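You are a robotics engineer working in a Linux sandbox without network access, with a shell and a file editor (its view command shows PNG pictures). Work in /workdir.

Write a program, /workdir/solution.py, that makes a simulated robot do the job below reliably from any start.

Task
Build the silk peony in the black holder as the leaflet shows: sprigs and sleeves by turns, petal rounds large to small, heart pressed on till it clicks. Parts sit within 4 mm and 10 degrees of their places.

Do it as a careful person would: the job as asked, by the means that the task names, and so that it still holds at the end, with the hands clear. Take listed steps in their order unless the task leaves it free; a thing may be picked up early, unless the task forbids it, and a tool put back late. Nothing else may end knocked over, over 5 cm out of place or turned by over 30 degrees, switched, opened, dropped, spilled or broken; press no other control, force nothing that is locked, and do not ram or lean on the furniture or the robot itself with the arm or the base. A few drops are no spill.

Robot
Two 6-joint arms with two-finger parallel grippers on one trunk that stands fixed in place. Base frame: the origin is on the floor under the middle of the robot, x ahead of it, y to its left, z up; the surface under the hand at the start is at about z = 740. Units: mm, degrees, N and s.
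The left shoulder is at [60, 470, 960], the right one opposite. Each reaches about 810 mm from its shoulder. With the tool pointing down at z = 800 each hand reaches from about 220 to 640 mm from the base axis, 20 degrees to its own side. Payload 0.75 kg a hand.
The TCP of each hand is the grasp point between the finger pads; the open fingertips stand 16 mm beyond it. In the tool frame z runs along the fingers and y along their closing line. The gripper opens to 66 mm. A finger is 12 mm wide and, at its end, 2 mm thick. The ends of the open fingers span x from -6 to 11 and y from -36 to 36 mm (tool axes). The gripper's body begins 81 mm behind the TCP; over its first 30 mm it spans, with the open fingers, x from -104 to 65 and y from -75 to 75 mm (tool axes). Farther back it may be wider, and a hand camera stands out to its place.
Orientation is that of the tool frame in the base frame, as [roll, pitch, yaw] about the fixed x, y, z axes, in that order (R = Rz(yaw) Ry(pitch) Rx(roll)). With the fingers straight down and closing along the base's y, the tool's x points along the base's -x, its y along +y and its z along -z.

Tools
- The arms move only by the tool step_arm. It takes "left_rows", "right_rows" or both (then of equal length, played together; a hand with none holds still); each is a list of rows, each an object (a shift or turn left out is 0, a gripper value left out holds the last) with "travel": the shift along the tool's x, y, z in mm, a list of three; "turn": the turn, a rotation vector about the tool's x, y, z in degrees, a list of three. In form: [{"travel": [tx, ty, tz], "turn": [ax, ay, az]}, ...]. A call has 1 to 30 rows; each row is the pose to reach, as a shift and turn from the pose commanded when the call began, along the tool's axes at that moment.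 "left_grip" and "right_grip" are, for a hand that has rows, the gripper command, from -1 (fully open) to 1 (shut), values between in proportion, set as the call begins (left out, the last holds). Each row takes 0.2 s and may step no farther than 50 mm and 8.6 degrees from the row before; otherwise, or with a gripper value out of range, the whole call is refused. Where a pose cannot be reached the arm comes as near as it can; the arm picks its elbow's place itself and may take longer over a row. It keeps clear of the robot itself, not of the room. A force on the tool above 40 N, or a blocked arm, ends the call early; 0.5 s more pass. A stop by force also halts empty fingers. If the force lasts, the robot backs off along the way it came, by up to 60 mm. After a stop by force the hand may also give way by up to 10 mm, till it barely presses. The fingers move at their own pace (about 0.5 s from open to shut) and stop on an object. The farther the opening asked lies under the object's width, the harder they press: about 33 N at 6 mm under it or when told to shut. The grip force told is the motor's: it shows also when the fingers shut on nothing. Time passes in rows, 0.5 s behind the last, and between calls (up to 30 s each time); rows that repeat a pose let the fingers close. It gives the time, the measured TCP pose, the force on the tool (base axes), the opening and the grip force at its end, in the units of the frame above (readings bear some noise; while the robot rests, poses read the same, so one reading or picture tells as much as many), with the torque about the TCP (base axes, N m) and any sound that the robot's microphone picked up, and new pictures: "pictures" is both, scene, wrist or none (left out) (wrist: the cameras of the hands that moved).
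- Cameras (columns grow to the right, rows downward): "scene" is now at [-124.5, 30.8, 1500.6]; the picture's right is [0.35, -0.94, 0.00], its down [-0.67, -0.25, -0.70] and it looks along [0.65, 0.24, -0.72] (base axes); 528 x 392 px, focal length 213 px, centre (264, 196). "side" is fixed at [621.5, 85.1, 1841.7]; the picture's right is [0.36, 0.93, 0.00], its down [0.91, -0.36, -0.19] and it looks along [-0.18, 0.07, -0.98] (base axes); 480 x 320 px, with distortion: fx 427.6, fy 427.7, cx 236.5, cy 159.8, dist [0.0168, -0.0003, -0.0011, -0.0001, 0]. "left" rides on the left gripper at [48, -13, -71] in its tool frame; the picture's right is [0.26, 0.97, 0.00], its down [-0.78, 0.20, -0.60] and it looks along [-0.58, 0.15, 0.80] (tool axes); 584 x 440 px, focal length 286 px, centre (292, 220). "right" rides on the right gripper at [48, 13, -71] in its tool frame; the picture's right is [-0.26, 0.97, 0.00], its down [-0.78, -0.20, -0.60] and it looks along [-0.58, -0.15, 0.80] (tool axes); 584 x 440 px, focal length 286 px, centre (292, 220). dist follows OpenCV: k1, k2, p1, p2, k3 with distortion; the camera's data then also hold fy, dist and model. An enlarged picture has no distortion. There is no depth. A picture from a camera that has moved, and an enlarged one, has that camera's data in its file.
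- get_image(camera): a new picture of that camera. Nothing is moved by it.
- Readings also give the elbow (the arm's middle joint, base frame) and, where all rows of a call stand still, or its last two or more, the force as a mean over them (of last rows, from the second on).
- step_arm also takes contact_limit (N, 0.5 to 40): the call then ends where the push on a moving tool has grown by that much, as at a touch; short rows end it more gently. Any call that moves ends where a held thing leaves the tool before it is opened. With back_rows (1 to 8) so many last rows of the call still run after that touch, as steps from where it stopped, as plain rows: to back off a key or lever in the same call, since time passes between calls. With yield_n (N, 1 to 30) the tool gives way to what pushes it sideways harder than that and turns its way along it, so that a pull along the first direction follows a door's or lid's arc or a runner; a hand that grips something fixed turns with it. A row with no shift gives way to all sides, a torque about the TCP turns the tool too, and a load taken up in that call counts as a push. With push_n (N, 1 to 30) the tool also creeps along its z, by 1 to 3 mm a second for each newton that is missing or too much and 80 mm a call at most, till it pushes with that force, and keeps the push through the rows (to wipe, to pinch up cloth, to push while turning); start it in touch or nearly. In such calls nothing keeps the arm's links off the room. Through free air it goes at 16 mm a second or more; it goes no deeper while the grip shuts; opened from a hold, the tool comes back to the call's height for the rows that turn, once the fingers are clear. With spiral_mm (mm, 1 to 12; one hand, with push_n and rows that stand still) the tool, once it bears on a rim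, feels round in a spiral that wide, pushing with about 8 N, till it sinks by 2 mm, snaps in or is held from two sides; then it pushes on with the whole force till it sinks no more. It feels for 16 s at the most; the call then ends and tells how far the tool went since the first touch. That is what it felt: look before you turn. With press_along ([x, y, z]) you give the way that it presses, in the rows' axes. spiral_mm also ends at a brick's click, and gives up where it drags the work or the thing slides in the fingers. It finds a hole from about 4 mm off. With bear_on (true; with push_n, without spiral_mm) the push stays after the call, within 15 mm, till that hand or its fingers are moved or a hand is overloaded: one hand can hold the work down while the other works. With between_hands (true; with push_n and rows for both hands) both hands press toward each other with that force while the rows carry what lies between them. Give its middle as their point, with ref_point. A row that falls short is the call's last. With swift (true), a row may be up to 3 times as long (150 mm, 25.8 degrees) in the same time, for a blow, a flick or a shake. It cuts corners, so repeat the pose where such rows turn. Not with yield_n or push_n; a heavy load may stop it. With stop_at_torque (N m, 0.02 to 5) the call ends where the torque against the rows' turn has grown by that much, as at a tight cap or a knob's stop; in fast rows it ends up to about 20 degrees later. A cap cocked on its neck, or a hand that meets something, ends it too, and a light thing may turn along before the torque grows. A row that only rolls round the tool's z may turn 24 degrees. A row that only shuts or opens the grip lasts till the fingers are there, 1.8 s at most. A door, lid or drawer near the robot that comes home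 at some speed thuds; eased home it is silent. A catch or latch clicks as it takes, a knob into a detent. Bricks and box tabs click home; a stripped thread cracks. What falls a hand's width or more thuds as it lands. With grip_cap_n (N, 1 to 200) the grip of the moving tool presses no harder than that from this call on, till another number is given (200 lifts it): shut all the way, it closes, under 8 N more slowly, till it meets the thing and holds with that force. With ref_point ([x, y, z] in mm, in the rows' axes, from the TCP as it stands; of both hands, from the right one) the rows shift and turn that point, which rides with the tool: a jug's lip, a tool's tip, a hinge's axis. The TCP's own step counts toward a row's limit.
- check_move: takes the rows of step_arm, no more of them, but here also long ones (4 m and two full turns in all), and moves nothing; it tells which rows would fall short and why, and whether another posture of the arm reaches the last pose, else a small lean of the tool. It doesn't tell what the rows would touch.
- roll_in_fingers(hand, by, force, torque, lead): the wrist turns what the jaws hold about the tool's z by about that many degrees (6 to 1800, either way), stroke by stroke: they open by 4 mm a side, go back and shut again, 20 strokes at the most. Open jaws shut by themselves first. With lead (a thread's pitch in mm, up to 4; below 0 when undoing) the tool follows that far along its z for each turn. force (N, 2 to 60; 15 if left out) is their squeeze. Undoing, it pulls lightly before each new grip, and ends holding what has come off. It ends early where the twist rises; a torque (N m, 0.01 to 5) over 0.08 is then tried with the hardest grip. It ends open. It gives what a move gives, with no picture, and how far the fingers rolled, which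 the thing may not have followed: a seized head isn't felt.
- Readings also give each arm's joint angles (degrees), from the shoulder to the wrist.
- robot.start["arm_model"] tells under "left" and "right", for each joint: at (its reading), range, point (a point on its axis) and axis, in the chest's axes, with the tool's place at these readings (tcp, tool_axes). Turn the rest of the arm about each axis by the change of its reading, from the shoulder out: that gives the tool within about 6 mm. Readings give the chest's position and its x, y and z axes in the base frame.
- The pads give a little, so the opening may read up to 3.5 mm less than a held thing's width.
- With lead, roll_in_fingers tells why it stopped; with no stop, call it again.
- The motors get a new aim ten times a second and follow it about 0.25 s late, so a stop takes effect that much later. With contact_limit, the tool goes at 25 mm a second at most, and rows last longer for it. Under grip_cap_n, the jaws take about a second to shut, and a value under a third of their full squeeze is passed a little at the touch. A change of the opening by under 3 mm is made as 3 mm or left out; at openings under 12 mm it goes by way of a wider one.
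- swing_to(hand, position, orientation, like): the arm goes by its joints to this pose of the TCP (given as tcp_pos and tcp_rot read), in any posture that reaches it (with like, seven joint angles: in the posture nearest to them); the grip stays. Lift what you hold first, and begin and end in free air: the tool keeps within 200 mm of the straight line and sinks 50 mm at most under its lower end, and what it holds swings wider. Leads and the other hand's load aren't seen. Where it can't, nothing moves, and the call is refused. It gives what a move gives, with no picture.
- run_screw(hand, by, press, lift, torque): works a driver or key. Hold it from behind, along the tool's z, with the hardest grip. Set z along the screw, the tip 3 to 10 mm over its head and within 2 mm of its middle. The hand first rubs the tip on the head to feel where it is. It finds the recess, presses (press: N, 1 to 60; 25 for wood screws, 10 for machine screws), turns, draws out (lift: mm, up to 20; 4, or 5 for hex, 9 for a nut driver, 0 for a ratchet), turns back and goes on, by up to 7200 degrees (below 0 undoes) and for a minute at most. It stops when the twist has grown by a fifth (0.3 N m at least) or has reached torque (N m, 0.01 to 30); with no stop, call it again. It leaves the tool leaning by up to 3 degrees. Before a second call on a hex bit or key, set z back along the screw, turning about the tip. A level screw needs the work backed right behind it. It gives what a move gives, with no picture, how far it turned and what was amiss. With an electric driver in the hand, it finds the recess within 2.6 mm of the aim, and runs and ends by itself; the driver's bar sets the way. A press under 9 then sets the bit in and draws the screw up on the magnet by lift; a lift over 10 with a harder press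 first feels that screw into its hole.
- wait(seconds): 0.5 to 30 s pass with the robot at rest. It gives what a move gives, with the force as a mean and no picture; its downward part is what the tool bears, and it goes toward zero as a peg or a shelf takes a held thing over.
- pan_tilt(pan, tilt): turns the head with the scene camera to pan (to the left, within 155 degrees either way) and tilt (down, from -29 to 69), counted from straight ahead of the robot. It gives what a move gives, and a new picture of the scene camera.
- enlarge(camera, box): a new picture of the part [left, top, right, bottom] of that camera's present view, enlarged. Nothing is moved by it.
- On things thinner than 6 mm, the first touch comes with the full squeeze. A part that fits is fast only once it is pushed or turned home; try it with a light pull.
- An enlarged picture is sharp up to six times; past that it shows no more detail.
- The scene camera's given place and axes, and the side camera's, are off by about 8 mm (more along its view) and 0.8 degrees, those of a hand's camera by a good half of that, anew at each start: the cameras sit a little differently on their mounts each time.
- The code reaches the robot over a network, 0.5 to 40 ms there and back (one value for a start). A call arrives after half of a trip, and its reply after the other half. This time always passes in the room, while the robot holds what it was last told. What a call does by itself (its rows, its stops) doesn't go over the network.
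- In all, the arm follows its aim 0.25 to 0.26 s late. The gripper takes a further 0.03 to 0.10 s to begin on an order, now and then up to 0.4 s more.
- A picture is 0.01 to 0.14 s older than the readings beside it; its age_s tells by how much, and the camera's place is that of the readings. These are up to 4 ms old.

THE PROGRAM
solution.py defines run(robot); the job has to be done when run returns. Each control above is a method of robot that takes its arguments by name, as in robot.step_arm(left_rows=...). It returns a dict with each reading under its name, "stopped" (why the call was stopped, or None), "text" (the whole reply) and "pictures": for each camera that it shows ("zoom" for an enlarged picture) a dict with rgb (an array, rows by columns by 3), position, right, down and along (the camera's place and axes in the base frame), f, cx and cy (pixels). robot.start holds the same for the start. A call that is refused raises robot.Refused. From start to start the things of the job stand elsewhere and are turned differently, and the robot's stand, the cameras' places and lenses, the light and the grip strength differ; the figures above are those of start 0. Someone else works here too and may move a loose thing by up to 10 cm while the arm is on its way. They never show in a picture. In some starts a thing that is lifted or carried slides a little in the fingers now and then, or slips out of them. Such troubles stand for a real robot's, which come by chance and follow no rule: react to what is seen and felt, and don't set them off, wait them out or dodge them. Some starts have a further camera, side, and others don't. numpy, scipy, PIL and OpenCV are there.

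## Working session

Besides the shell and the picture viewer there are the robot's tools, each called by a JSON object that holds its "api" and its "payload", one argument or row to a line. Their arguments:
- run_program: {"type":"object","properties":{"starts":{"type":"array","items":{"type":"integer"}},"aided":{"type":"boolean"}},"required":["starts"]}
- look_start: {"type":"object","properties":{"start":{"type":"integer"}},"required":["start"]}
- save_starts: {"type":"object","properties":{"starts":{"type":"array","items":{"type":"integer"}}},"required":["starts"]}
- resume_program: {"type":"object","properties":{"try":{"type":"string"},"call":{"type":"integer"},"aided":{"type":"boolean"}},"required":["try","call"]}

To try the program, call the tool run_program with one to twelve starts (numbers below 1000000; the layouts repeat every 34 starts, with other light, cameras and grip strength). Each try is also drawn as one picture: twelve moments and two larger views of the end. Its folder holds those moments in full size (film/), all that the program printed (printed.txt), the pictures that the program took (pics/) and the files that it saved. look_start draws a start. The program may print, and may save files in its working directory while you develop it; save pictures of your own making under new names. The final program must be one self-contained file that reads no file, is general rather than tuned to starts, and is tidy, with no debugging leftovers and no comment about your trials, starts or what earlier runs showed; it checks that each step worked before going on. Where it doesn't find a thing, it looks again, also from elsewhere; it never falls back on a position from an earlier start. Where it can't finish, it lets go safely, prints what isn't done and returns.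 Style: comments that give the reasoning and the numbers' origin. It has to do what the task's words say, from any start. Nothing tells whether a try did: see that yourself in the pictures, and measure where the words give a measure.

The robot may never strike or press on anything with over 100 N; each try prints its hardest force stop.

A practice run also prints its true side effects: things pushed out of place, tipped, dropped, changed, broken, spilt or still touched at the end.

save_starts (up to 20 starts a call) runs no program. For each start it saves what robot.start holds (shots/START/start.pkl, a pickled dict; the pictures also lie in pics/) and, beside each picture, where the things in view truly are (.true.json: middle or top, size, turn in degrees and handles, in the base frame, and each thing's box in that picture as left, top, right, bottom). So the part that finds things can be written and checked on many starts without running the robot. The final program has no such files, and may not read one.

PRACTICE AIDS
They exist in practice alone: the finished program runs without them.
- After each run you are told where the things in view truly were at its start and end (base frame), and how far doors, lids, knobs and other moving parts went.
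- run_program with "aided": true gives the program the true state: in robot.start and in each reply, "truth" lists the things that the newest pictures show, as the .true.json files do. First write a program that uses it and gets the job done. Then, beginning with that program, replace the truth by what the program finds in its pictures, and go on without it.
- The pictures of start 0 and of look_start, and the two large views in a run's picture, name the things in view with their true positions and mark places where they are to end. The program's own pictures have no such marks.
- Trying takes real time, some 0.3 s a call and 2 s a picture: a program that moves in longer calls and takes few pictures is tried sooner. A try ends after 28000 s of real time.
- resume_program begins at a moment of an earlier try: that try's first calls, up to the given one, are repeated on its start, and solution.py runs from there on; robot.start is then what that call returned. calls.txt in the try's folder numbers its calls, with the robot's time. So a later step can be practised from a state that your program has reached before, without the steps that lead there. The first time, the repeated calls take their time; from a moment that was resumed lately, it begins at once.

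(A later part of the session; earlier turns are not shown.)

```bash
cd /workdir; cat src/80_flower.py
```

```text
# ---------------------------------------------------------------- the flower

HOVER = 50      # this far above the tip, a camera level with the tip sees into a hub from 14 degrees below


class Florist(Bench):
    """The left hand threads, since the holder stands on its side; the right hand's camera guides it."""

    def __init__(self, robot):
        super().__init__(robot)
        self.ring = None                # top of the holder's bore
        self.leaves = None              # direction of the last sprig's leaves

    def mouth(self):
        """Where the next part has to go in."""
        return self.tip if self.done else self.ring

    def rims(self):
        """Height of the highest thing on the wire."""
        return max([top for _, _, top in self.flower()[1:]], default=SEATS[0])

    def depth(self, part, grasp):
        """How far the part is led in; it slides the rest."""
        if part.kind == "stem":         # the fingers stay 28 mm over the holder
            return 24
        if grasp.width > 15:            # fingers outside the part would wedge in the cup below as they open: 8 mm over its rim
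            return TIP - self.rims() + (PAD - grasp.foot) @ grasp.up - 8
        return min(TIP - SEATS[self.done - 1] - 4, 85)      # the wire stays 10 mm off the gripper's body

    def threading_yaw(self, part, grasp, bend, staggered):
        """A yaw at which the left hand can lead the part in, its elbow and wrist bent by that much at least."""
        out = azimuth_of(self.left.outward(self.tip))
        yaws = out + np.array(sorted(range(-180, 180, 15), key=abs))
        if part.kind == "sprig" and staggered and self.leaves is not None:      # the leaflet turns each sprig by 60 degrees
            yaws = grasp.yaw + self.leaves + 60 - part.yaw + np.array([0, 180])
        for yaw in yaws:
            axes = grasp.upright(yaw)
            ends = [self.left.solve(self.mouth() + height * UP - axes @ grasp.foot, axes) for height in (HOVER + 10, 0, -self.depth(part, grasp))]
            if all(joints is not None and min(joints[2] + 6, joints[4] + 10) > bend and abs(joints[[3, 5]]).max() < 190 - bend for joints in ends):
                return yaw
        return None

    def threading_grasp(self, part, staggered=False):
        """The best way for the left hand to take the part where it stands and thread it; None if there is none."""
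        grasps = list(itertools.islice(self.grasps(self.left, part, self.heights(part)), 150))
        for bend, grasp in itertools.product((42, 31), grasps):
            if self.threading_yaw(part, grasp, bend, staggered) is not None:
                return grasp
        return None

    def at_turn(self, part):
        """The scene as it will be when the last part of this kind is wanted."""
        turns, later = {step: done for done, step in enumerate(STEPS)}, copy.copy(self)
        later.done = turns[part.kind, part.width]
        later.parts = [other for other in self.parts if turns.get((other.kind, other.width), later.done) >= later.done]
        return later

    def set_aside(self, part, arms):
        """Move a part out of the shared patch: to the right, or to where the left hand will get it at its turn."""
        later = self.at_turn(part)
        return self.relocate(part, lambda moved: reach("left", moved.top) > SPAN > reach("right", moved.top) + 100
                             or later.threading_grasp(moved), arms, False)

    def neighbours(self, part, within):
        """The small parts that are no farther from this one's edge, nearest first."""
        gaps = {other: min(norm((other.top - middle)[:2]) - radius for middle, radius, _ in part.discs())
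                for other in self.parts if other is not part and other.kind in ("sleeve", "calyx", "stamen", "heart")}
        return sorted((other for other in gaps if gaps[other] < within), key=gaps.get)

    def unblock(self, part):
        """One move that helps a part which cannot be fetched at its turn. False if there is none.

        Parts only ever go from the right to the shared patch and on to the left, so this comes to an end."""
        if not any(next(self.grasps(arm, part, self.heights(part)), None) for arm in self.arms):
            return part.kind == "round" and self.draw_near(part) or any(self.set_aside(other, self.arms) for other in self.neighbours(part, 70))
        if self.set_aside(part, [self.left]):
            return True
        later = self.at_turn(part)
        crowd = sorted((other for other in later.parts if shared(other.top) and other.kind != "holder"), key=lambda other: other.top[0] + other.top[1] / 2)
        if next(later.grasps(self.right, part, later.heights(part)), None) and any(self.set_aside(other, [self.left]) for other in crowd):
            return True
        return not self.threading_grasp(part) and self.relocate(part, self.threading_grasp)

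    def prepare(self):
        """Move what the growing flower would put out of reach, while the table's middle is still open."""
        def blocked(part):
            later = self.at_turn(part)
            return not (later.threading_grasp(part) or later.relocation(part, later.threading_grasp))

        for _ in range(20):
            parts = sorted((part for part in self.parts if part.kind not in ("holder", "stem")), key=lambda part: reach("left", part.top))
            if not any(blocked(part) and not log("blocked", part) and self.unblock(part) for part in parts):
                break

    def fetch(self, kind, width):
        """Get such a part into the left hand, clearing it and bringing it within reach as needed."""
        if not self.find(kind, width):
            self.search(kind, width)
        for _ in range(8):
            parts = sorted(self.find(kind, width), key=lambda part: reach("left", part.top))
            if not any(map(self.advance, parts)) and not any(map(self.unblock, parts)):
                break
            if self.held:
                return
        raise Trouble(f"the {Part(kind, UP, width=width)} " + ("cannot be reached" if parts else "is not in sight"))

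    def advance(self, part):
        """One move toward having the part in the left hand. False if there is none."""
        if part.kind == "sprig" and any(self.set_aside(other, self.arms) for other in self.neighbours(part, 9)):
            return True                 # it may have stood on a leaf
        for staggered in (True, False) if part.kind == "sprig" else (False,):
            if grasp := self.threading_grasp(part, staggered):
                self.take(self.left, part, grasp)
                return True
            if self.relocate(part, lambda moved: self.threading_grasp(moved, staggered)):
                return True
        return False

    def watch_poses(self):
        """Two postures of the right arm, up to 80 degrees apart, whose camera has the mouth and the part in clear view."""
        arm, room_at, mouth, found = self.right, self.room_for(self.right), self.mouth(), {}
        # It looks down into the bore, and among the anthers; else up into the hub, as far as the rims leave the tip in sight.
        rise = {"stem": 180, "stamen": 100, "heart": 100}.get(self.held[1].kind, -20 if self.rims() < TIP - 20 else 0)
        needed = cylinder(mouth, 14, mouth[2] - 10, mouth[2] + HOVER + 8)
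        for azimuth in range(10, 130, 5):
            for distance, tilt, swing in itertools.product((205, 230, 260, 300), (78, 66), (0, -12, 12, -22, 22)):
                axes = lean(azimuth + swing, tilt - np.degrees(np.arctan2(max(rise, 0), distance)))
                eye = mouth + rise * UP - distance * heading(azimuth)
                joints = arm.solve(eye - axes @ arm.camera_on_hand(arm.errors)[0], axes)
                if joints is not None and joints[4] > 20 and arm.sees(joints, needed) and room_at(joints)[0] > 30:
                    found[azimuth] = joints, distance
                    break
        pairs = [(a, b) for a, b in itertools.combinations(found, 2) if b - a >= 35]
        if not pairs:
            raise Trouble("the right hand finds no place to watch from")
        random = np.random.default_rng(self.setbacks)
        pair = min(pairs, key=lambda pair: abs(pair[1] - pair[0] - 80) + sum(found[a][1] for a in pair) / 4 + 30 * self.setbacks * random.uniform())
        log("watch", [(a, found[a][1]) for a in pair])
        return sorted((found[a][0] for a in pair), key=lambda joints: norm(joints - arm.joints()))

    def sight(self):
        """Where the left hand has to bring its grasp's foot, for the part to meet the mouth.

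        Both are in the same pictures, so the watching camera's own errors cancel."""
        _, part, grasp = self.held
        arm, mouth, views, feet, mouths, ends = self.right, self.mouth(), [], [], [], []
        arm.set_opening(66)
        for joints in self.watch_poses():
            self.travel(arm, joints)
            arm.approach(np.zeros(3), *true_chain(arm.side, joints, arm.errors)[:2])        # a rising arm ends up to 35 mm low
            views.append(view := arm.look(mouth + HOVER / 2 * UP, 105))
            feet.append(foot := self.left.point(grasp.foot))        # the waiting arm creeps by a millimetre or two
            mouths.append(find_end(view, arm.white, "wire", mouth, 12) if self.done else
                          match_hole(view, arm.white, Part("holder", mouth), 15, mouth))
            ends.append(find_end(view, arm.white, part.kind, foot, 15) if part.kind in ENDS else
                        match_hole(view, arm.white, part, 26, foot))
            dump("foot", foot, mouth, str(part))
        if any(pixel is None for pixel in mouths):
            raise Trouble(f"the place for the {part} is not in sight")
        if any(pixel is None for pixel in ends):
            raise Trouble(f"the underside of the {part} is not in sight")
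        seen, seen_miss = triangulate(views, mouths)
        for view, pixel, foot in zip(views, mouths, feet):
            view.place = seen - view.ray(pixel) * norm(seen - view.place) - foot
        offset, miss = triangulate(views, ends)
        log("sight", part, "mouth", seen - mouth, round(seen_miss, 2), "end", offset, round(miss, 2))
        if miss > 1 or seen_miss > 3:
            raise Trouble(f"the two views of the {part} disagree")
        self.tip = at_height(seen, TIP)
        if part.kind == "stem":
            self.ring = at_height(seen, mouth[2])
        return seen - offset

    def sink(self, offset, aim, by, axes=None):
        """Lower the left hand's command by so much and steer its point offset over aim. Gives what that then lacks to aim."""
        self.left.approach(offset, at_height(aim, self.left.point(offset)[2] - max(by, 0)), axes, pace=4)
        return aim - self.left.point(offset)

    def line_up(self, offset, aim, axes, tolerance):
        """Come down to just above aim, and straight over it."""
        lack = aim - self.left.point(offset)
        for height in (34, 22, 14, 9, 6, 4):
            lack = self.sink(offset, aim, -lack[2] - height, axes if height > 10 else None)
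        for count in range(14):
            if norm(lack[:2]) < tolerance and lack[2] > -3:
                break
            lack = self.sink(offset, aim, min(-lack[2] - 1.5, 0.8))
        log("above", count, lack)
        return lack

    def enter(self, foot, aim, axes):
        """Bring the foot 4 mm past aim. False if it came to rest there instead."""
        # The 2.2 mm tip finds the 5 mm hole from 1.4 mm off, as the stem finds the bore; most of that is kept for errors of sight.
        lack = self.line_up(foot, aim, axes, 0.45)
        for _ in range(int((12 - lack[2]) / 2.5) + 1):      # the joints' friction alone may hold the hand back by 7 mm
            lack = self.sink(foot, aim, 2.5)
            log("enter", lack, self.left.value("wrist_force"))
            if lack[2] > 4:
                return True
        return False

    def thread(self):
        """Lead the held stem into the holder, or the held part onto the wire, and let go."""
        arm, part, grasp = self.held
        yaws = (self.threading_yaw(part, grasp, bend, staggered) for staggered in (True, False) for bend in (40, 29, 22))
        yaw = next((yaw for yaw in yaws if yaw is not None), None)
        if yaw is None:
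            raise Trouble(f"the {part} cannot be held over its place")
        axes = grasp.upright(yaw)
        self.travel(arm, arm.solve(self.mouth() + (HOVER + 10) * UP - axes @ grasp.foot, axes))
        for height in (HOVER + 3, HOVER):
            arm.approach(grasp.foot, self.mouth() + height * UP, axes)
        aim, self.link.clicked = self.sight(), False
        if not self.enter(grasp.foot, aim, axes) and not self.link.clicked:
            arm.leave(HOVER * UP)
            raise Trouble(f"the {part} did not go in")
        depth, slope = self.depth(part, grasp), (self.ring - self.tip) / (TIP - self.ring[2]) * [1, 1, 0]     # the stem may lean
        lack = aim - arm.point(grasp.foot)
        for _ in range(int(depth / 12) + 2):
            if lack[2] < depth - 3:
                lack = self.sink(grasp.foot, aim + slope * lack[2], min(depth - lack[2] - 1, 12))
        log("led", depth, aim - arm.point(grasp.foot))
        if part.kind == "sprig":
            self.leaves = part.yaw + yaw - grasp.yaw
        if part.kind == "heart":
            self.press(grasp.foot, aim)
        self.done += 1
        self.let_go(30 * UP - 70 * heading(yaw) if part.kind == "stem" else (TIP + 40 - arm.point(PAD)[2]) * UP)

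    def confirm(self):
        """The scene camera must show a hub where the last part belongs, not the bare wire; else that step is undone."""
        self.park_both()
        done, view = self.done, self.scene_view(at_height(self.tip, SEATS[self.done - 1]), 140)
        dump("portrait", Rec.n, self.scene, self.white, self.tip, self.ring, SEATS[self.done - 1])
        blue = Colours(view.rgb, self.white).blue
        while self.done:
            top = self.ring + (self.tip - self.ring) * (SEATS[self.done - 1] - self.ring[2]) / (TIP - self.ring[2])
            line = top + np.arange(-12, 12, 0.5)[:, None] * unit(np.cross(top - view.place, UP))
            width = 0.5 * (ndimage.map_coordinates(blue, view.pixel(line).T[::-1], order=1) < -0.12).sum()
            log("confirm", STEPS[self.done - 1], width)
            if width > 8:               # hubs are green or gold and 11 mm wide or more, the wire is 4; all round them has more blue
                break
            self.done -= 1
        if self.done < done:
            raise Trouble(f"the {STEPS[self.done][0]} is not in its place")

    def petals_shown(self):
        """The share of the watching camera's picture of the tip that the petals fill."""
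        return Colours(self.right.look(self.tip, 105).rgb, self.right.white)["pink"].mean()

    def press(self, foot, aim):
        """Push the heart home, harder and harder, till it clicks. It catches only if it is straight, so the fingers keep hold."""
        arm = self.left
        for _ in range(36):             # a newton a step; push fits take up to 25 N, and the robot stops at 40
            if self.link.clicked or norm(arm.value("wrist_force")) > 37:
                break
            lack = self.sink(foot, aim, 2.5)
            log("press", lack, arm.value("wrist_force"), round(arm.command[0][2] - arm.read()[0][2]))
        # Ease off with the stem upright. If nothing was heard, a light pull tells: a heart that is fast lifts the flower.
        before, goal = self.petals_shown(), aim + self.ring - self.tip
        goal[2] = arm.point(foot)[2] + (1 if self.link.clicked else 7)
        for _ in range(36):
            if arm.point(foot)[2] < goal[2]:
                lack = arm.approach(foot, at_height(goal, arm.point(foot)[2] + 3))
        log("eased", lack, goal - arm.point(foot), self.petals_shown() - before)
        if not self.link.clicked and self.petals_shown() < before + 0.03:       # 7 mm make about 0.06
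            raise Trouble("the heart did not click")

    def set_down(self):
        """Put what a hand holds, if anything, on the nearest free place."""
        if self.held:
            place = self.free_place(*self.held, lambda moved: True, True)
            if place is None:
                raise Trouble(f"there is no place to put the {self.held[1]} down")
            self.put(*place)

    def recover(self):
        """Get the hands clear and see anew how things stand."""
        for arm in self.arms:
            if not (self.holds() and arm is self.held[0]):
                arm.load = arm.load[:0]
                if arm.opening() < 15:
                    arm.set_opening(22)
            if arm.point(PAD)[2] < TABLE + 60:
                arm.leave(75 * UP)
            elif self.done and norm((arm.point(PAD) - self.tip)[:2]) < 40 and arm.point(PAD)[2] < TIP + 40:
                arm.leave((TIP + 55 - arm.point(PAD)[2]) * UP)      # up along the wire
            arm.settle()
        if not self.holds():
            self.held = None
        if self.done:
            self.confirm()
        if self.room:
            self.survey(self.scene_views())
        if self.held and (self.held[0] is self.right or self.setbacks % 2 == 0):        # a new grip may do better
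            self.set_down()

    def step(self):
        if not self.done:
            if not self.find("holder"):
                raise Trouble("the holder is not in sight")
            self.ring = self.find("holder")[0].top
            self.tip = at_height(self.ring, TIP)
        if not self.held:
            if not self.done:
                self.prepare()
            self.fetch(*STEPS[self.done])
        self.thread()
        self.confirm()

    def attempt(self, action):
        """Up to five tries, each after a new look at things."""
        for self.setbacks in range(5):
            try:
                if self.setbacks:
                    self.recover()
                return action()
            except (Trouble, self.robot.Refused) as trouble:
                log("TROUBLE", trouble)
                last = trouble
        raise Trouble(last)

    def give_up(self):
        """Put down what is held and take the hands away, as far as that still works."""
        for action in (self.recover, self.set_down, self.park_both):
            try:
                action()
            except (Trouble, self.robot.Refused) as trouble:
                print(f"While letting go: {trouble}.")


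def run(robot):
    florist = Florist(robot)
    try:
        florist.attempt(florist.calibrate)
        for _ in range(2 * len(STEPS)):     # a step that is found undone is done again, but not for ever
            florist.attempt(florist.step)
            if florist.done == len(STEPS):
                print("The peony is built, and its heart has clicked home.")
                return
        raise Trouble("parts keep coming off")
    except Trouble as trouble:
        florist.give_up()
        print(f"Not finished: {trouble}. Still to go on:", ", ".join(str(Part(kind, UP, width=width)) for kind, width in STEPS[florist.done:]))
```

```bash
cd /workdir; cat src/30_survey.py src/35_close.py
```

```text
# ------------------------------------------------------------------ the kit
# Sizes in mm, measured on the parts. Every part but the heart has a 5 mm hole through its hub.

CUP_HEIGHT = {122: 13, 112: 23, 98: 28, 84: 29, 70: 27, 56: 23, 42: 19}                 # by the round's width
CUP_RED = {122: 0.06, 112: 0.21, 98: 0.41, 84: 0.67, 70: 1.1, 56: 1.44, 42: 1.2}        # Colours.red near its hub
HUB_HEIGHT = {"round": 7.5, "sprig": 8.5, "sleeve": 22, "calyx": 12, "stamen": 7, "heart": 16, "holder": 40, "stem": 62}
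HUB_RADIUS = {"round": 6.5, "sprig": 6.5, "sleeve": 5.5, "calyx": 6.5, "stamen": 6.5, "heart": 6, "stem": 5.5}
STEM_REST, TIP = TABLE + 17, TABLE + 246        # heights of the stem on its rest, and of its tip once it stands

# The leaflet's steps, as kind and width, and the height of the topmost hub after each. The stem's thick foot ends at 72 mm.
STEPS = ([("stem", 0)] + [("sprig", 0), ("sleeve", 0)] * 3 + [("calyx", 0)] + [("round", width) for width in CUP_HEIGHT]
         + [("stamen", 0), ("heart", 0)])
SEATS = TABLE + 72 + np.cumsum([0] + [HUB_HEIGHT[kind] for kind, _ in STEPS[1:]])


class Part:
    """A thing on the table. top is the upper middle of its hub, yaw the direction of its length."""

    def __init__(self, kind, top, yaw=0.0, width=0):
        self.kind, self.top, self.yaw, self.width = kind, np.array(top, float), yaw, width
        self.axis = UP

    def __str__(self):
        return f"{self.width} mm petal round" if self.width else self.kind

    def lying(self):
        return self.axis[2] < 0.7

    def moved(self, spot, swing):
        """The same part on a spot of the table, turned by swing; lying as it lay, or else upright."""
        part = Part(self.kind, spot + UP * HUB_HEIGHT[self.kind], self.yaw + swing, self.width)
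        if self.lying():
            part.axis = turn([0, 0, swing]) @ self.axis
            part.top = spot + UP * HUB_RADIUS[self.kind] + part.axis * HUB_HEIGHT[self.kind]
        return part

    def discs(self):
        """What it takes up, as upright cylinders: middle, radius and height of the top."""
        top = self.top
        if self.kind == "round":
            return [(top, self.width / 2, top[2] - HUB_HEIGHT["round"] + CUP_HEIGHT[self.width])]
        if self.kind == "sprig":
            return [(top, 6.5, top[2])] + [(top + way * along * heading(self.yaw), radius, top[2] + 3) for way in (-1, 1)
                                          for along, radius in ((11, 3), (17, 6), (26, 12), (38, 16), (50, 13), (62, 7))]
        if self.kind == "holder":
            return [(top, 30, top[2]), (top, 50, TABLE + 14)]
        radius, height = {"sleeve": (5.5, 0), "calyx": (16, 0), "stamen": (11, 9), "heart": (8, 0), "stem": (6, 174)}[self.kind]
        if self.lying():
            return [(top - self.axis * along, radius, top[2] + radius) for along in range(-height, HUB_HEIGHT[self.kind], 4)]
        return [(top, radius, top[2] + height)]


# ------------------------------------------------------------------- colours

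class Colours:
    """Logarithmic brightness and colour ratios against the table's own colour, which takes out the light's cast."""

    # Hue (the angle of blue/green over red/green) from, to, and least strength of each material.
    KINDS = {"green": (-155, -116, 0.25), "lime": (-116, -92, 0.17), "gold": (-92, -65, 0.42),
             "wood": (-65, -35, 0.2), "pink": (-5, 72, 0.045)}

    def __init__(self, rgb, white, blur=1.0):
        level = np.log((cv2.GaussianBlur(rgb.astype(np.float32), (0, 0), blur) + 6) / (white + 6)).astype(np.float32)
        self.light = level[..., 1]
        self.red, self.blue = level[..., 0] - level[..., 1], level[..., 2] - level[..., 1]
        self.hue, self.strength = np.degrees(np.arctan2(self.blue, self.red)), np.hypot(self.red, self.blue)

    def __getitem__(self, kind):
        low, high, strength = self.KINDS[kind]
        return (self.hue > low) & (self.hue < high) & (self.strength > strength)


def disc(radius, inner=-1.0):
    """A disc or ring with soft edges; radii in pixels."""
    span = np.arange(-np.ceil(radius), np.ceil(radius) + 1)
    distance = np.hypot(span[:, None], span)
    return (np.clip(radius + 0.5 - distance, 0, 1) * np.clip(distance + 0.5 - inner, 0, 1)).astype(np.float32)


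def mean_over(image, kernel):
    return cv2.filter2D(image.astype(np.float32), -1, kernel / kernel.sum(), borderType=cv2.BORDER_REPLICATE)


def grown(mask, radius):
    return cv2.distanceTransform((~mask).astype(np.uint8), cv2.DIST_L2, 5) <= radius


def peaks(score, least, apart):
    """Row and column of the local maxima above least, best first."""
    found = []
    cells = np.argwhere((score > least) & (score == ndimage.maximum_filter(score, 3)))
    for cell in sorted(cells, key=lambda c: -score[tuple(c)]):
        if all(norm(cell - other) > apart for other in found):
            found.append(cell)
    return found


def blobs(mask, least):
    """The cells of each connected patch of at least so many, largest first."""
    labels = ndimage.label(mask, np.ones((3, 3)))[0]
    found = [np.column_stack(cells) for cells in ndimage.value_indices(labels, ignore_value=0).values()]
    return sorted((cells for cells in found if len(cells) >= least), key=len, reverse=True)


class Chart:
    """A level plane as a grid, rows along x and columns along y, on which pictures are seen from straight above."""

    def __init__(self, low, high, z, step=1.0):
        self.low, self.step = at_height(low, z), step
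        x, y = np.meshgrid(np.arange(low[0], high[0], step), np.arange(low[1], high[1], step), indexing="ij")
        self.points, self.shape = np.stack([x, y, np.full(x.shape, z)], -1), x.shape

    def point(self, cell):
        return self.low + self.step * np.r_[cell, 0]

    def cell(self, points):
        return (np.asarray(points)[..., :2] - self.low[:2]) / self.step

    def index(self, points):
        return tuple(np.moveaxis(np.clip(np.rint(self.cell(points)), 0, np.array(self.shape) - 1).astype(int), -1, 0))

    def draw(self, views):
        """The pictures, which share one eye, blended; and where there is any."""
        total, weights = np.zeros(self.shape + (3,), np.float32), np.zeros(self.shape, np.float32)
        for view in views:
            pixel = view.pixel(self.points).astype(np.float32)
            weight = np.clip(np.minimum(pixel, view.size - 1 - pixel).min(-1), 0, 30) * view.clear(pixel)
            total += cv2.remap(view.rgb.astype(np.float32), pixel, None, cv2.INTER_LINEAR) * weight[..., None]
            weights += weight
        return total / np.maximum(weights, 1e-6)[..., None], weights > 0

    def outline(self, points, eye=None):
        """Mask of the convex outline of points in space, as it appears from eye, or from straight above."""
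        if eye is not None:
            points = eye + (points - eye) * (self.low[2] - eye[2]) / np.minimum(points[:, 2:] - eye[2], -10)
        corners = cv2.convexHull(np.rint(self.cell(points)[:, ::-1] * 16).astype(np.int32))
        return cv2.fillConvexPoly(np.zeros(self.shape, np.uint8), corners, 1, shift=4) > 0


def circle(middle, radius, count=24):
    angles = np.arange(count) * 2 * np.pi / count
    return middle + radius * np.column_stack([np.cos(angles), np.sin(angles), np.zeros(count)])


def cylinder(middle, radius, low, high):
    return np.r_[circle(at_height(middle, low), radius), circle(at_height(middle, high), radius)]


# -------------------------------------------------------------------- survey

class Survey:
    """The parts that the pictures of one eye show, found by colour and shape on a 1 mm chart of the table."""

    def __init__(self, views, white, flower=None):
        self.chart = chart = Chart((190, -480), (890, 680), TABLE + 7)
        self.eye = views[0].place
        rgb, self.seen = chart.draw(views)
        self.colours = colours = Colours(rgb, white)
        if flower is not None:
            self.seen &= ~chart.outline(flower, self.eye)
        # The leaflets show flowers too. They, and the wall, are bright and bluer than the table.
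        paper = self.seen & (colours.blue - colours.red > 0.075) & (colours.strength < 0.25) & (colours.light > -0.45)
        self.paper = np.zeros(chart.shape, bool)
        for cells in blobs(~grown(~paper, 1), 5000):
            self.paper[tuple(cells.T)] = True
        self.paper = ndimage.binary_fill_holes(~grown(~grown(self.paper, 25), 22))
        self.open = self.seen & ~self.paper
        self.green = colours["green"] & self.open
        self.parts = []
        for find in (self.find_rounds, self.find_holder, self.find_sprigs, self.find_stem, self.find_small):
            self.parts += find()

    def point(self, cell, z):
        """The point at height z that appears in this cell."""
        way = self.chart.point(cell) - self.eye
        return self.eye + way * (z - self.eye[2]) / way[2]

    def hides(self, part):
        """Whether a part that was not found would be out of sight, or partly so, where it last stood."""
        outline = self.chart.outline(cylinder(part.top, 20, TABLE, part.top[2]), self.eye)
        found = any(other.kind == part.kind and norm(other.top - part.top) < 25 for other in self.parts)
        return not found and not self.seen[outline].all()

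    def find_rounds(self):
        """Pale green hubs in pink. The width is taken across the line of sight, where the cup's height does not add."""
        colours, chart, rounds = self.colours, self.chart, []
        around = mean_over(colours["pink"], disc(18, 12))
        score = mean_over(colours["lime"] | colours["green"], disc(6.5)) * (around > 0.6) * self.open
        for cell in peaks(score, 0.3, 25):
            top = self.point(cell, TABLE + HUB_HEIGHT["round"])
            pink = np.median(colours.red[chart.index(circle(top, 16))])
            away = azimuth_of(top - self.eye)
            cup = ndimage.label(~grown(~grown(colours.red > min(0.5 * pink, 0.45), 2), 2))[0]
            cells = np.argwhere(cup == np.bincount(cup[chart.index(circle(top, 16))], minlength=2)[1:].argmax() + 1) - cell
            along, across = cells @ heading(away)[:2], cells @ heading(away + 90)[:2]
            across = across[abs(along - 10) < 16]
            if len(across):
                width = 2 * min(-across.min(), across.max()) if abs(across.min() + across.max()) > 20 else np.ptp(across)
                width = min(CUP_RED, key=lambda w: abs(w + 2 - width) / 10 + abs(np.log((abs(pink) + 0.1) / (CUP_RED[w] + 0.1))) / 0.2)
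                rounds.append(Part("round", top, width=width))
        return rounds

    def find_holder(self):
        """The brass ring in black."""
        colours = self.colours
        black = (colours.light < -0.8) & (colours.strength < 0.25)
        score = mean_over(colours["gold"], disc(11.5, 6)) * (mean_over(black, disc(28, 16)) > 0.7) * self.open
        return [Part("holder", self.point(cell, TABLE + 40)) for cell in peaks(score, 0.25, 50)[:1]]

    def find_sprigs(self):
        """Two leaves, about 60 by 30 mm each, that stand out from what is round them."""
        shape = np.zeros((161, 161), np.uint8)
        for column in (42, 118):
            cv2.ellipse(shape, (column, 80), (29, 13), 0, 0, 360, 1, -1)
        kernel = shape / shape.sum()
        band = grown(shape > 0, 11) & ~grown(shape > 0, 5)
        kernel = (kernel - 0.7 * band / band.sum()).astype(np.float32)
        yaws = np.arange(0, 180, 4.0)
        kernels = [ndimage.rotate(kernel, yaw - 90, reshape=False, order=1) for yaw in yaws]
        scores = np.array([cv2.filter2D(self.green.astype(np.float32), -1, turned) for turned in kernels])
        sprigs = []
        for row, column in peaks(scores.max(0), 0.62, 24):
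            best = scores[:, row, column].argmax()
            if (np.pad(self.green, 80)[row:row + 161, column:column + 161] * kernels[best]).sum() > 0.6:    # leaves not yet taken
                sprigs.append(Part("sprig", self.point((row, column), TABLE + 7) + 1.5 * UP, yaws[best]))
                for middle, radius, top in sprigs[-1].discs():
                    self.green &= ~self.chart.outline(cylinder(middle, radius + 4, TABLE, top), self.eye)
        return sprigs

    def find_stem(self):
        """The one long green thing. Its thick foot counts as its hub."""
        thin = self.open & (self.colours.red < -0.1) & (self.colours.blue < -0.1) & grown(self.green, 12)
        for cells in blobs(grown(thin, 4), 1500):
            way = np.linalg.svd(cells - cells.mean(0), full_matrices=False)[2][0]
            along = cells @ way
            if np.ptp(along) > 170 and (cells @ [way[1], -way[0]]).std() < 7:
                if along.mean() < (along.min() + along.max()) / 2:
                    way, along = -way, -along
                end = self.point(cells.mean(0) + way * (along.max() - 4 - along.mean()), STEM_REST)
                stem = Part("stem", end - np.r_[way, 0] * HUB_HEIGHT["stem"])
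                stem.axis = -np.r_[way, 0]
                for middle, radius, top in stem.discs():
                    self.green &= ~self.chart.outline(cylinder(middle, radius + 3, top - 12, top), self.eye)
                return [stem]
        return []

    def find_small(self):
        colours, found = self.colours, []
        free = self.open & ~grown(colours["pink"] & (colours.strength > 0.15), 3)
        for part in self.parts:
            if part.kind in ("round", "holder"):
                free &= ~self.chart.outline(cylinder(part.top, 16, TABLE, part.top[2]), self.eye)
        for kind, mask in (("stamen", colours["gold"]), ("heart", colours["lime"] & (colours.strength > 0.4))):
            score = mean_over(mask & free, disc(9))
            for cell in peaks(score, 0.35, 30)[:1]:
                found.append(Part(kind, at_height(self.point(cell, TABLE + 10), TABLE + HUB_HEIGHT[kind])))
                self.green &= ~self.chart.outline(circle(self.chart.point(cell), 10))
        for cells in blobs(~grown(~(self.green & free), 1), 70):
            kind = "calyx" if np.linalg.svd(cells - cells.mean(0), compute_uv=False)[1] / np.sqrt(len(cells)) > 4.6 else "sleeve"
            height = HUB_HEIGHT[kind]
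            found.append(Part(kind, at_height(self.point(cells.mean(0), TABLE + height / 2), TABLE + height)))
        return found


# ------------------------------------------------------------ close pictures

def summit(score, cell, span):
    """The middle of the peak at cell, to a fraction of a cell."""
    near = score[cell[0] - span:cell[0] + span + 1, cell[1] - span:cell[1] + span + 1]
    return np.array(cell) - span + ndimage.center_of_mass(np.maximum(near - 0.9 * near.max(), 0))


def match_hole(view, white, part, window, middle):
    """Pixel of a dark spot in a ring of the part's colour, within window mm of middle; None if there is none.

    The picture is drawn onto the hub's level face, where the hole is round again."""
    step = 0.25 if window < 15 else 0.4
    chart = Chart(middle - window - 18, middle + window + 18, middle[2], step)
    rgb, seen = chart.draw([view])
    colours = Colours(rgb, white, 0.3 / step)
    hole, rim = (6, 10.5) if part.kind == "holder" else (2.5, 5.2)
    ring = disc(rim / step, (hole + 0.5) / step)
    dark = mean_over(colours.light, disc((hole - 0.2) / step))
    score = mean_over(colours.light, ring) - dark
    red, blue = mean_over(colours.red, ring), mean_over(colours.blue, ring)
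    if part.kind == "round":
        cup = mean_over(colours.red, disc(17 / step, 12 / step))
        fits = (blue < -0.08) & (red < cup - 0.04)
        if view.place[2] > middle[2] + 30:      # from above the cup lies all round it, and its colour tells the rounds apart
            fits &= abs(np.log((abs(cup) + 0.2) / (CUP_RED[part.width] + 0.2))) < 0.3
    elif part.kind in ("holder", "stamen"):
        fits = (blue < (-0.3 if part.kind == "stamen" else -0.12)) & (red > 0)      # glare pales the brass
    else:
        fits = (blue < -0.2) & (red < (0.05 if part.kind == "heart" else -0.15))
    # An edge or a shadow is dark on one side only; a hole is darker than every side of its ring.
    smooth, reach = cv2.GaussianBlur(colours.light, (0, 0), 0.7 / step), (hole + rim) / 2 / step
    least = np.min([ndimage.shift(smooth, way[:2], order=0, mode="nearest") for way in circle(0, reach, 8)], 0) - dark
    fits &= (least > 0.08) & ~grown(~seen, rim / step) & (norm(chart.points - middle) < window)
    if not fits.any():
        return None
    cell = np.unravel_index(np.where(fits, score + least, 0).argmax(), chart.shape)
    return view.pixel(chart.point(summit(score, cell, int(1.5 / step))))


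def find_hole(view, white, part, window):
    """Pixel of the hole in the top of a standing part; None unless the view looks well down on it."""
    if view.shows(part.top) and unit(part.top - view.place)[2] < -0.6:
        return match_hole(view, white, part, window, part.top)
    return None


# The ends that are found by their outline: radius at each height, counted from the end.
ENDS = {"wire": ((1.1, 0), (2.1, -2.5), (2.1, -4)), "stem": ((4.5, 0), (5.5, 2), (5.5, 8)),
        "stamen": ((6.5, 0), (6.5, 5)), "heart": ((6, 0), (6, 6))}


def find_end(view, white, kind, end, window):
    """Pixel of such an end, which is upright: its outline must be filled with its colour, and have none round it."""
    step, sight, length = 0.1, end - view.place, abs(ENDS[kind][-1][1])
    span, across = np.arange(-window - 10, window + 10, step), unit(np.cross(sight, UP))
    points = end + span[:, None, None] * UP + span[:, None] * across
    colours = Colours(cv2.remap(view.rgb, view.pixel(points).astype(np.float32), None, cv2.INTER_LINEAR), white, 1.5)
    if kind in ("stamen", "heart"):
        tint = (colours["gold"] | colours["lime"]) & (colours.strength > 0.4)
    else:
        tint = np.clip(np.minimum(-colours.red, -colours.blue) / 0.15, 0, 1)
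    squash = np.array([1, sight[2] / norm(sight[:2])])      # how a level circle appears on this upright plane
    outline = np.concatenate([circle(0, radius)[:, :2] * squash + [0, height] for radius, height in ENDS[kind]])
    rod = cv2.fillConvexPoly(np.zeros((161, 161), np.uint8), cv2.convexHull(np.rint(80 + outline / step).astype(np.int32)), 1) > 0
    near = abs(np.arange(-80, 81) * step)[:, None] < length
    score = mean_over(tint, np.float32(rod & near)) - mean_over(tint, np.float32(grown(rod, 1.5 / step) & ~rod & near))
    cell = np.unravel_index(np.where(norm(points - end) < window, score, 0).argmax(), score.shape)
    if score[cell] < 0.35:
        return None
    return view.pixel(end + (span[0] + step * summit(score, cell, 5)) @ np.array([UP, across]))


def triangulate(views, pixels):
    """The point that the views show in these pixels, and how far it is from the farthest of their rays."""
    places, rays = np.array([view.place for view in views]), np.array([view.ray(pixel) for view, pixel in zip(views, pixels)])
    across = np.eye(3) - np.einsum("ki,kj->kij", rays, rays)
    point = np.linalg.solve(across.sum(0), np.einsum("kij,kj->i", across, places))
    return point, norm(np.einsum("kij,kj->ki", across, point - places)).max()


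# Outlines of the small parts: radius at each height.
PROFILE = {"sleeve": ((5.5, 0), (5.5, 22)), "stem": ((4.5, 0), (5.5, 2), (5.5, 60), (4.5, 62)), "stamen": ((6.5, 0), (11.2, 14.5), (10.4, 15.8)),
           "heart": ((6, 0), (8.2, 11), (8.2, 13.4), (5.8, 15.6), (3, 16.6), (0, 17))}


def fit_outline(views, white, part):
    """Top and axis of a small part, however it lies, from its outline in several views; and the mean miss in mm."""
    shape = np.concatenate([circle(UP * (height - HUB_HEIGHT[part.kind] / 2), radius) for radius, height in PROFILE[part.kind]])
    middle, ways, reaches, centres = part.top - part.axis * HUB_HEIGHT[part.kind] / 2, circle(0, 1)[:, :2], [], []
    for view in views:
        colours, scale = Colours(view.rgb, white, 1.5), view.focal / view.depth(middle)
        mask = {"stamen": colours["gold"], "heart": colours["lime"] & (colours.strength > 0.4)}.get(part.kind, colours["green"])
        mask = ~grown(~grown(mask, 0.7 * scale), 0.7 * scale)
        if part.kind == "stem":         # without its wire
            mask &= grown(~grown(~mask, 3.5 * scale), 5 * scale)
        patches = [cells[:, ::-1] for cells in blobs(mask, 50 * scale ** 2)]
        if not patches:
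            return None, None, np.inf
        pixels = min(patches, key=lambda pixels: norm(pixels.mean(0) - view.pixel(middle)))
        reaches.append((pixels @ ways.T).max(0))
        centres.append(pixels.mean(0))
    middle = triangulate(views, centres)[0]

    def misses(values):
        points = values[:3] + shape @ turn([*values[3:], 0]).T
        return np.concatenate([((view.pixel(points) @ ways.T).max(0) - reach) * view.depth(middle) / view.focal
                               for view, reach in zip(views, reaches)])

    fits = [least_squares(misses, np.r_[middle, start[:2]], loss="soft_l1", f_scale=0.4, x_scale=[1, 1, 1, 5, 5], ftol=1e-3)
            for start in [np.ones(2), np.array([178, 1]), *circle(0, 90, 6)]]
    best = min(fits, key=lambda fit: fit.cost)
    axis = turn([*best.x[3:], 0])[:, 2]
    if part.kind in ("sleeve", "stem") and axis @ (part.axis + 0.1 * UP) < 0:       # their ends are alike
        axis = -axis
    return best.x[:3] + axis * HUB_HEIGHT[part.kind] / 2, axis, abs(best.fun).mean()
```

```bash
cd /workdir; cat src/40_calibrate.py src/50_room.py src/dev_head.py dev/f1.py; cat tools/ed.py; cat tools/dry.sh; ls dev tools; nproc
```

```text
# --------------------------------------------------------------- calibration

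FINGER_CORNERS = np.array([[8.7, -32.8, 15.2], [8.7, 32.8, 15.2]])     # the open pads' corners nearest the camera


def find_fingers(arm, views):
    """The fingers are what is dark in all pictures. Gives their mask and the pixels of their tips' corners."""
    bright = np.sort([view.rgb[..., 1] for view in views], 0)[-2].astype(np.float32)
    limit = 0.25 * np.median(bright[:100]) + 0.75 * np.percentile(bright, 12)
    labels = ndimage.label(bright < 1.3 * limit)[0]
    nominal = View(arm.robot.start["pictures"][arm.side], *arm.mount)
    covered, corners = np.zeros(bright.shape, bool), []
    for corner in FINGER_CORNERS:
        cells = np.argwhere(np.isin(labels, labels[-60:, :120] if corner[1] < 0 else labels[-60:, -120:]) & (labels > 0))
        covered[tuple(cells.T)] = True
        way = unit(nominal.pixel(corner + [1, -np.sign(corner[1]), 1]) - nominal.pixel(corner))
        cells = cells[norm(cells[:, ::-1] - nominal.pixel(corner)) < 70]
        rough = cells[(cells[:, ::-1] @ way).argmax(), ::-1]
        # Eight times enlarged, the outline at half brightness gives the corner to a fraction of a pixel.
        patch = cv2.resize(cv2.getRectSubPix(bright, (13, 13), rough.astype(float).tolist()), None, fx=8, fy=8, interpolation=cv2.INTER_CUBIC)
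        inside = (np.argwhere(patch < np.percentile(patch, (8, 70)).mean())[:, ::-1] - 51.5) / 8
        corners.append(rough + inside[inside @ way > (inside @ way).max() - 0.3].mean(0) + 0.6 * way)
    return grown(covered, 3), np.array(corners)


def adjust(arms, scene, parts, sightings):
    """Bundle adjustment of both arms' errors, the scene camera's and the hubs' places to all sightings of the hubs."""
    # How far off each may be: joint offsets, foot and hand camera of each arm, scene camera, hubs.
    spread = np.r_[np.tile(np.repeat([3, 3, 5, 0.7, 6, 0.6], 3), 2), np.repeat([8, 0.8], 3),
                   np.ravel([[30, 30, 0.1 if part.kind in ("round", "holder") else 6] for part in parts])]
    guess = np.r_[np.zeros(42), np.ravel([part.top for part in parts])]
    columns = [[np.array(column) for column in zip(*seen)] for seen in sightings]

    def misses(values):
        tops, out = values[42:].reshape(-1, 3), []
        for number, (arm, (which, pixels, focal, joints)) in enumerate(zip(arms + [None], columns)):
            if arm:
                errors = values[18 * number:18 * number + 18]
                place, axes = arm.camera(joints, errors)
                hand = View(arm.robot.start["pictures"][arm.side], *arm.camera_on_hand(errors))
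                out.append((hand.pixel(FINGER_CORNERS) - arm.corners).ravel() * 2)
            else:
                place, axes = scene[0] + values[36:39], (turn(values[39:42]) @ scene[1])[None]
            local = ((tops[which] - place)[:, None] @ axes)[:, 0]
            out.append((focal[:, None] * local[:, :2] / local[:, 2:] - pixels).ravel() * 2)     # good to half a pixel
        return np.concatenate(out)

    def fit(start, damped):         # a sighting may be false, so large misses count for less
        return least_squares(lambda values: np.r_[(values - guess) / spread, damped(misses(values))], start, x_scale=spread, ftol=1e-4).x

    values = fit(fit(np.r_[arms[0].errors, arms[1].errors, guess[36:]], lambda miss: miss / (1 + miss ** 2) ** 0.25), np.arcsinh)
    return values, np.median(abs(misses(values))) / 2


def study_poses(arm, marks, count):
    """Joint angles, as unlike each other as can be, that point the camera at the marks from well above the things."""
    found, sight = [], arm.mount[1] @ unit([0, -0.25, 1])
    for mark, swing, tilt, cant, distance in itertools.product(marks, (-70, -35, 0, 35, 70), (-20, -5, 10), (-18, 0, 18), (210, 330)):
        axes = lean(azimuth_of(mark - SHOULDER[arm.side]) + swing, tilt) @ turn([cant, 0, 0])
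        tcp = mark - axes @ (sight * distance + arm.mount[0])
        joints, hull = arm.solve(tcp, axes), tcp + np.r_[BODY, [PAD]] @ axes.T
        if (joints is not None and 30 < joints[2] < 140 and abs(joints[3]) < 70 and joints[4] > 25 and (axes @ sight)[2] < -0.8
                and hull[:, 0].max() < 570 and hull[:, 2].min() > TABLE + 85 and tcp[0] > 260):
            found.append(joints)
    found = np.array(found)
    scaled, chosen = found / found.std(0), [0]
    while len(chosen) < count:
        chosen.append(norm(scaled[:, None] - scaled[chosen]).min(1).argmax())
    rest, tour = list(found[chosen]), [arm.joints()]
    while rest:
        tour.append(rest.pop(norm(np.array(rest) - tour[-1]).argmin()))
    return tour[1:]


def table_colour(views):
    """Most of the middle of the table is bare."""
    drawn = [Chart((340, -250), (640, 450), TABLE, 8).draw([view]) for view in views]
    return np.median(np.concatenate([rgb[seen] for rgb, seen in drawn]), 0)


# ---------------------------------------------------------- keeping the hands clear

PAD = np.array([3.7, 0.0, 15.3])        # middle of the fingertips' 10 mm wide end, as the hand cameras show it
FLOWER_RADIUS = 72                      # half a sprig
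SPAN = 720                              # how far from its shoulder a leaning hand still takes things off the table


def reach(side, points):
    return norm((points - SHOULDER[side])[..., :2])


def shared(points):
    """Whether both hands get there. That patch is small, and all parts from the right have to pass through it."""
    return np.maximum(reach("left", points), reach("right", points)) < SPAN


def finger_points(opening):
    """Points on the fingers, which widen by 16 and 12 degrees and thicken from 10 mm behind their ends on."""
    return np.array([[x, way * (opening / 2 + thick), PAD[2] - back] for back in (0, 3, 6, 10, 15, 20, 27, 35, 45, 55)
                     for x in np.linspace(-1.4 - 0.29 * back, 8.9 + 0.22 * back, 4)
                     for thick in (0, 2.5 + 0.35 * max(0, back - 10)) for way in (-1, 1)])


# The gripper's body is a cross: the fingers' rail along y, and a narrower part along x.
BODY = np.array([[x, y, z] for x in np.linspace(-104, 65, 8) for y in np.linspace(-75, 75, 7) for z in (-81, -112, -145)
                 if abs(y) < 30 or abs(x) < 35] + [[48, -13, -62], [48, 13, -62]])


def arm_points(arm, joints, hand):
    """The hand's points (tool axes) and points round the forearm in the base frame, for each set of joint angles."""
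    tcp, axes, wrist, elbow = true_chain(arm.side, np.atleast_2d(joints), arm.errors)
    spine = wrist[:, None] + (elbow - wrist)[:, None] * np.linspace(0, 0.8, 9)[:, None]
    forearm = (spine[:, :, None] + 40 * np.r_[np.eye(3), -np.eye(3)]).reshape(len(tcp), -1, 3)
    return np.concatenate([tcp[:, None] + hand @ axes.transpose(0, 2, 1), forearm], 1)


class Room:
    """How high things stand on the table, cell by cell of the survey's chart."""

    def __init__(self, survey):
        self.chart = chart = survey.chart
        colours = survey.colours
        bare = survey.open & (colours.strength < 0.14) & (colours.light > -0.7)
        even = (abs(colours.blue - colours.red) < 0.08) & (ndimage.gaussian_gradient_magnitude(colours.light, 1.5) < 0.02)
        self.table = chart.outline(chart.points[tuple(blobs(~grown(~(bare & even), 6), 1)[0].T)])
        # Things may be put where there is no wood, even under a part. The table's edge shows up to 25 mm too near.
        wood = ~grown(~grown(~grown(~(colours["wood"] & survey.open), 1), 13), 12)
        self.spare = ~grown(~self.table, 25) & ~wood
        other = self.table & survey.open & ~bare
        for part in survey.parts:
            for middle, radius, top in part.discs():
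                other &= ~chart.outline(cylinder(middle, radius + 5, TABLE, top + 4), survey.eye)
        # Bare wood is the flat pin board or the stem's rest; what else is there is taken to be 40 mm high.
        self.fixed = np.where(grown(~grown(~other, 2), 3), TABLE + 9, TABLE)
        self.fixed[other & grown(~grown(~(other & ~colours["wood"]), 5), 20)] = TABLE + 40
        for cells in blobs(survey.paper, 3000):
            sheet = np.zeros(chart.shape, bool)
            sheet[tuple(cells.T)] = True
            sheet &= self.table[np.maximum(sheet.argmax(0) - 15, 0), np.arange(chart.shape[1])]      # it stands on the table
            if (colours.strength[sheet] > 0.3).sum() > 0.004 * sheet.sum():   # printed, so no wall: 235 mm high, leaning back a little
                self.fixed = np.maximum(self.fixed, TABLE + np.minimum(5 * np.cumsum(sheet, 0) * sheet, 235))
        self.fixed[[0, -1]] = self.fixed[:, [0, -1]] = TABLE

    def heights(self, discs):
        heights = self.fixed.astype(np.float32)
        for middle, radius, top in discs:
            mask = self.chart.outline(circle(middle, radius))
            heights[mask] = np.maximum(heights[mask], top)
        return Heights(self.chart, heights)


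class Heights:
    def __init__(self, chart, heights):
        self.chart, self.exact = chart, heights
        self.wide = cv2.dilate(heights, (disc(16) > 0.5).astype(np.uint8))     # nothing slips between points 25 mm apart

    def gap(self, points, exact=False):
        """Least height of the points over what stands below them, or distance from the robot's trunk."""
        gaps = points[..., 2] - (self.exact if exact else self.wide)[self.chart.index(points)]
        trunk = np.maximum(points[..., 0] - 80, abs(points[..., 1]) - 300)
        beam = np.maximum(points[..., 0] - 140, points[..., 2] - 990)       # it carries the shoulders
        return np.min([gaps, trunk, beam], 0).min(-1)


def clearance(arm, other, heights):
    """A function that gives, for sets of joint angles, the arm's room to the things and to the other arm."""
    hand = np.r_[BODY, finger_points(arm.opening())[::5], arm.load]
    obstacle = cKDTree(arm_points(other, other.joints(), np.r_[BODY, finger_points(other.opening()), other.load])[0])

    def room_at(joints):
        points = arm_points(arm, joints, hand)
        return np.minimum(heights.gap(points), obstacle.query(points, distance_upper_bound=80)[0].min(-1) - 15)

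    return room_at


def plan_path(start, goal, room_at):
    """Corners in joint space of a free way from start to goal, by random trees from both ends; None if none is found."""

    def advance(a, b):
        # A rising arm sags up to 20 mm under its command, so 35 mm are kept; near an end, where it is slow, less.
        joints = np.linspace(a, b, int(abs(b - a).max() / 2) + 2)
        from_end = np.minimum(norm(joints[:, :3] - start[:3]), norm(joints[:, :3] - goal[:3]))
        free = (room_at(joints) > np.minimum(5 + 2 * from_end, 35)) | (from_end < 2.5)
        return b if free.all() else joints[max(0, free.argmin() - 2)]

    def grow(tree, target):
        way = min(tree, key=lambda way: norm((way[-1] - target) * weights))
        tree.append(way + [advance(way[-1], target)])
        return tree[-1]

    def shorten(way):
        corners = [way[0]]
        while len(way) > 1:
            way = way[next((k for k in range(len(way) - 1, 1, -1) if advance(way[0], way[k]) is way[k]), 1):]
            corners.append(way[0])
        return corners

    random, weights = np.random.default_rng(0), np.array([1, 1, 1, 0.3, 0.5, 0.2])
    if advance(start, goal) is goal:
        return [goal]
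    trees, ways = ([[start]], [[goal]]), []
    for count in range(600):
        target = start + (goal - start) * random.uniform() + random.normal(size=6) * [15, 20, 20, 5, 10, 5]
        first = grow(trees[count % 2], np.clip(target, np.r_[JOINT_LOW[:4], 15, JOINT_LOW[5]], JOINT_HIGH))
        second = grow(trees[1 - count % 2], first[-1])
        if second[-1] is first[-1]:
            ways.append(shorten(second + first[-2::-1] if count % 2 else first + second[-2::-1]))
            if len(ways) == 8:
                break
    return min(ways, key=lambda way: norm(np.diff(way, axis=0) * weights).sum())[1:] if ways else None


# -------------------------------------------------------------------- grasps

# Height of the fingertips over the part's underside, its width there, the opening to come down with, and the squeeze.
# The calyx's sepals leave only the top of its hub free. The stamen ring is held by its filaments.
GRIP = {"round": (3.8, 13, 21, 200), "sprig": (3.5, 13, 22, 200), "sleeve": (11, 11, 24, 200), "calyx": (8.5, 13, 18, 200),
        "stamen": (10, 21, 30, 10), "heart": (11, 16, 27, 200), "stem": (52, 11, 36, 200)}
STEEPEST = {70: 40, 84: 40, 98: 43}      # the most that fingers inside a cup can lean before they touch its rim
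OUTSIDE = {42: (11, 40, 54, 10), 56: (14, 54, 66, 10)}      # the two smallest cups leave no room for fingers round their hubs


class Grasp:
    """The fingers close level, leaning by tilt toward yaw; their point offset (tool axes) comes to point."""

    def __init__(self, part, yaw, tilt):
        self.yaw, self.tilt, self.axes = yaw, tilt, lean(yaw, tilt)
        self.height, self.width, self.opening, self.force = OUTSIDE.get(part.width, GRIP[part.kind])
        axis, self.point = part.axis, part.top - part.axis * (HUB_HEIGHT[part.kind] - self.height)
        if part.lying():                # the fingertips reach past its axis, as far as the table lets them
            self.offset = PAD - [0, 0, 7 if part.kind == "stem" and self.point[2] > STEM_REST - 4 else 2]
            if part.kind == "sleeve" and axis @ self.axes[:, 2] > 0:
                axis = -axis
        else:                           # the lower corner of a leaning fingertip stays close to that height
            drop = 0.7 if part.kind == "calyx" else 1.8
            self.offset = PAD + [np.sign(tilt) * np.clip(5.2 - drop / max(abs(np.sin(np.radians(tilt))), 0.1), 0, 3), 0, 0]
        self.tcp = self.point - self.axes @ self.offset
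        self.up = unit(self.axes.T @ axis * [1, 0, 1])      # the part's axis and the middle of its underside, in tool axes
        self.foot = self.offset - self.up * self.height

    def upright(self, yaw):
        """Tool axes that hold the part upright."""
        return lean(yaw, np.degrees(np.arctan2(-self.up[0], -self.up[2])))


import pickle, time, traceback
np.set_printoptions(precision=2, suppress=True, linewidth=220)
class Rec:
    n=0; t=0
    def __init__(s,robot): s.r=robot; s.start=robot.start; s.Refused=robot.Refused; dump('start',pack(robot.start))
    def __getattr__(s,name):
        def call(**k):
            r=getattr(s.r,name)(**k); Rec.n+=1; Rec.t=r.get('time',Rec.t)
            if 'heard' in r.get('text',''): log('HEARD',[l for l in r['text'].split('\n') if 'heard' in l])
            dump(name,Rec.n,{a:b for a,b in k.items() if 'rows' not in a},pack(r)); return r
        return call
def log(*a):
    with open('log.txt','a') as f: f.write(f'{Rec.n} {Rec.t:.0f}s '+' '.join(str(x) for x in a)+'\n')
def pack(r):
    r=dict(r)
    r['pictures']={k:dict(v,rgb=cv2.imencode('.png',v['rgb'])[1].tobytes()) for k,v in r.get('pictures',{}).items()}
    return r
def dump(tag,*a):
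    with open('data.pkl','ab') as f: pickle.dump((tag,)+a,f)
_view=Arm.view
def view(self,picture):
    v=_view(self,picture); dump('view',Rec.n,self.side,v.place,v.axes,self.white); return v
Arm.view=view
def guarded(f,robot):
    try: f(Rec(robot))
    except Exception: log(traceback.format_exc()[-900:])
main=run
def print(*a): log('PRINT',*a)
def run(robot): guarded(main,robot)
def sub(path,*pairs):
    path='/workdir/src/'+path; s=open(path).read()
    for a,b in zip(pairs[::2],pairs[1::2]):
        assert s.count(a)==1,(s.count(a),a[:70]); s=s.replace(a,b)
    open(path,'w').write(s)
def between(path,a,b,new):
    path='/workdir/src/'+path; s=open(path).read(); assert s.count(a)==1,(s.count(a),a)
    i=s.index(a); j=s.index(b,i+1) if b else len(s); open(path,'w').write(s[:i]+new+s[j:])
cd /workdir; export OMP_NUM_THREADS=1 OPENBLAS_NUM_THREADS=1
echo "$@" | tr ' ' '\n' | timeout 570 xargs -P2 -n1 python3 -W ignore tools/dry.py 2>&1 | cut -c1-200
dev:
calfit.py
calfit2.py
e1.py
e10.py
e11.py
e12.py
e13.py
e14.py
e15.py
e16.py
e17.py
e18.py
e2.py
e3.py
e4.py
e5.py
e6.py
e7.py
e8.py
e9.py
f1.py
f2.py
f3.py
kin.py
lib0.py
lib1.py
lib2.py
lib3.py
r.py
r1.py
r2.py

tools:
b.sh
b2.sh
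data.py
dry.py
dry.sh
ed.py
env.py
l.sh
mkcal.py
mkstate.py
mont.py
pics.py
plot.py
replay.py
resume.py
s.sh
slips.py
steps.py
tcal.py
tend.py
tout.py
tplan.py
tport.py
troom.py
truth.py
tside.py
tsurvey.py
twatch.py
2
```

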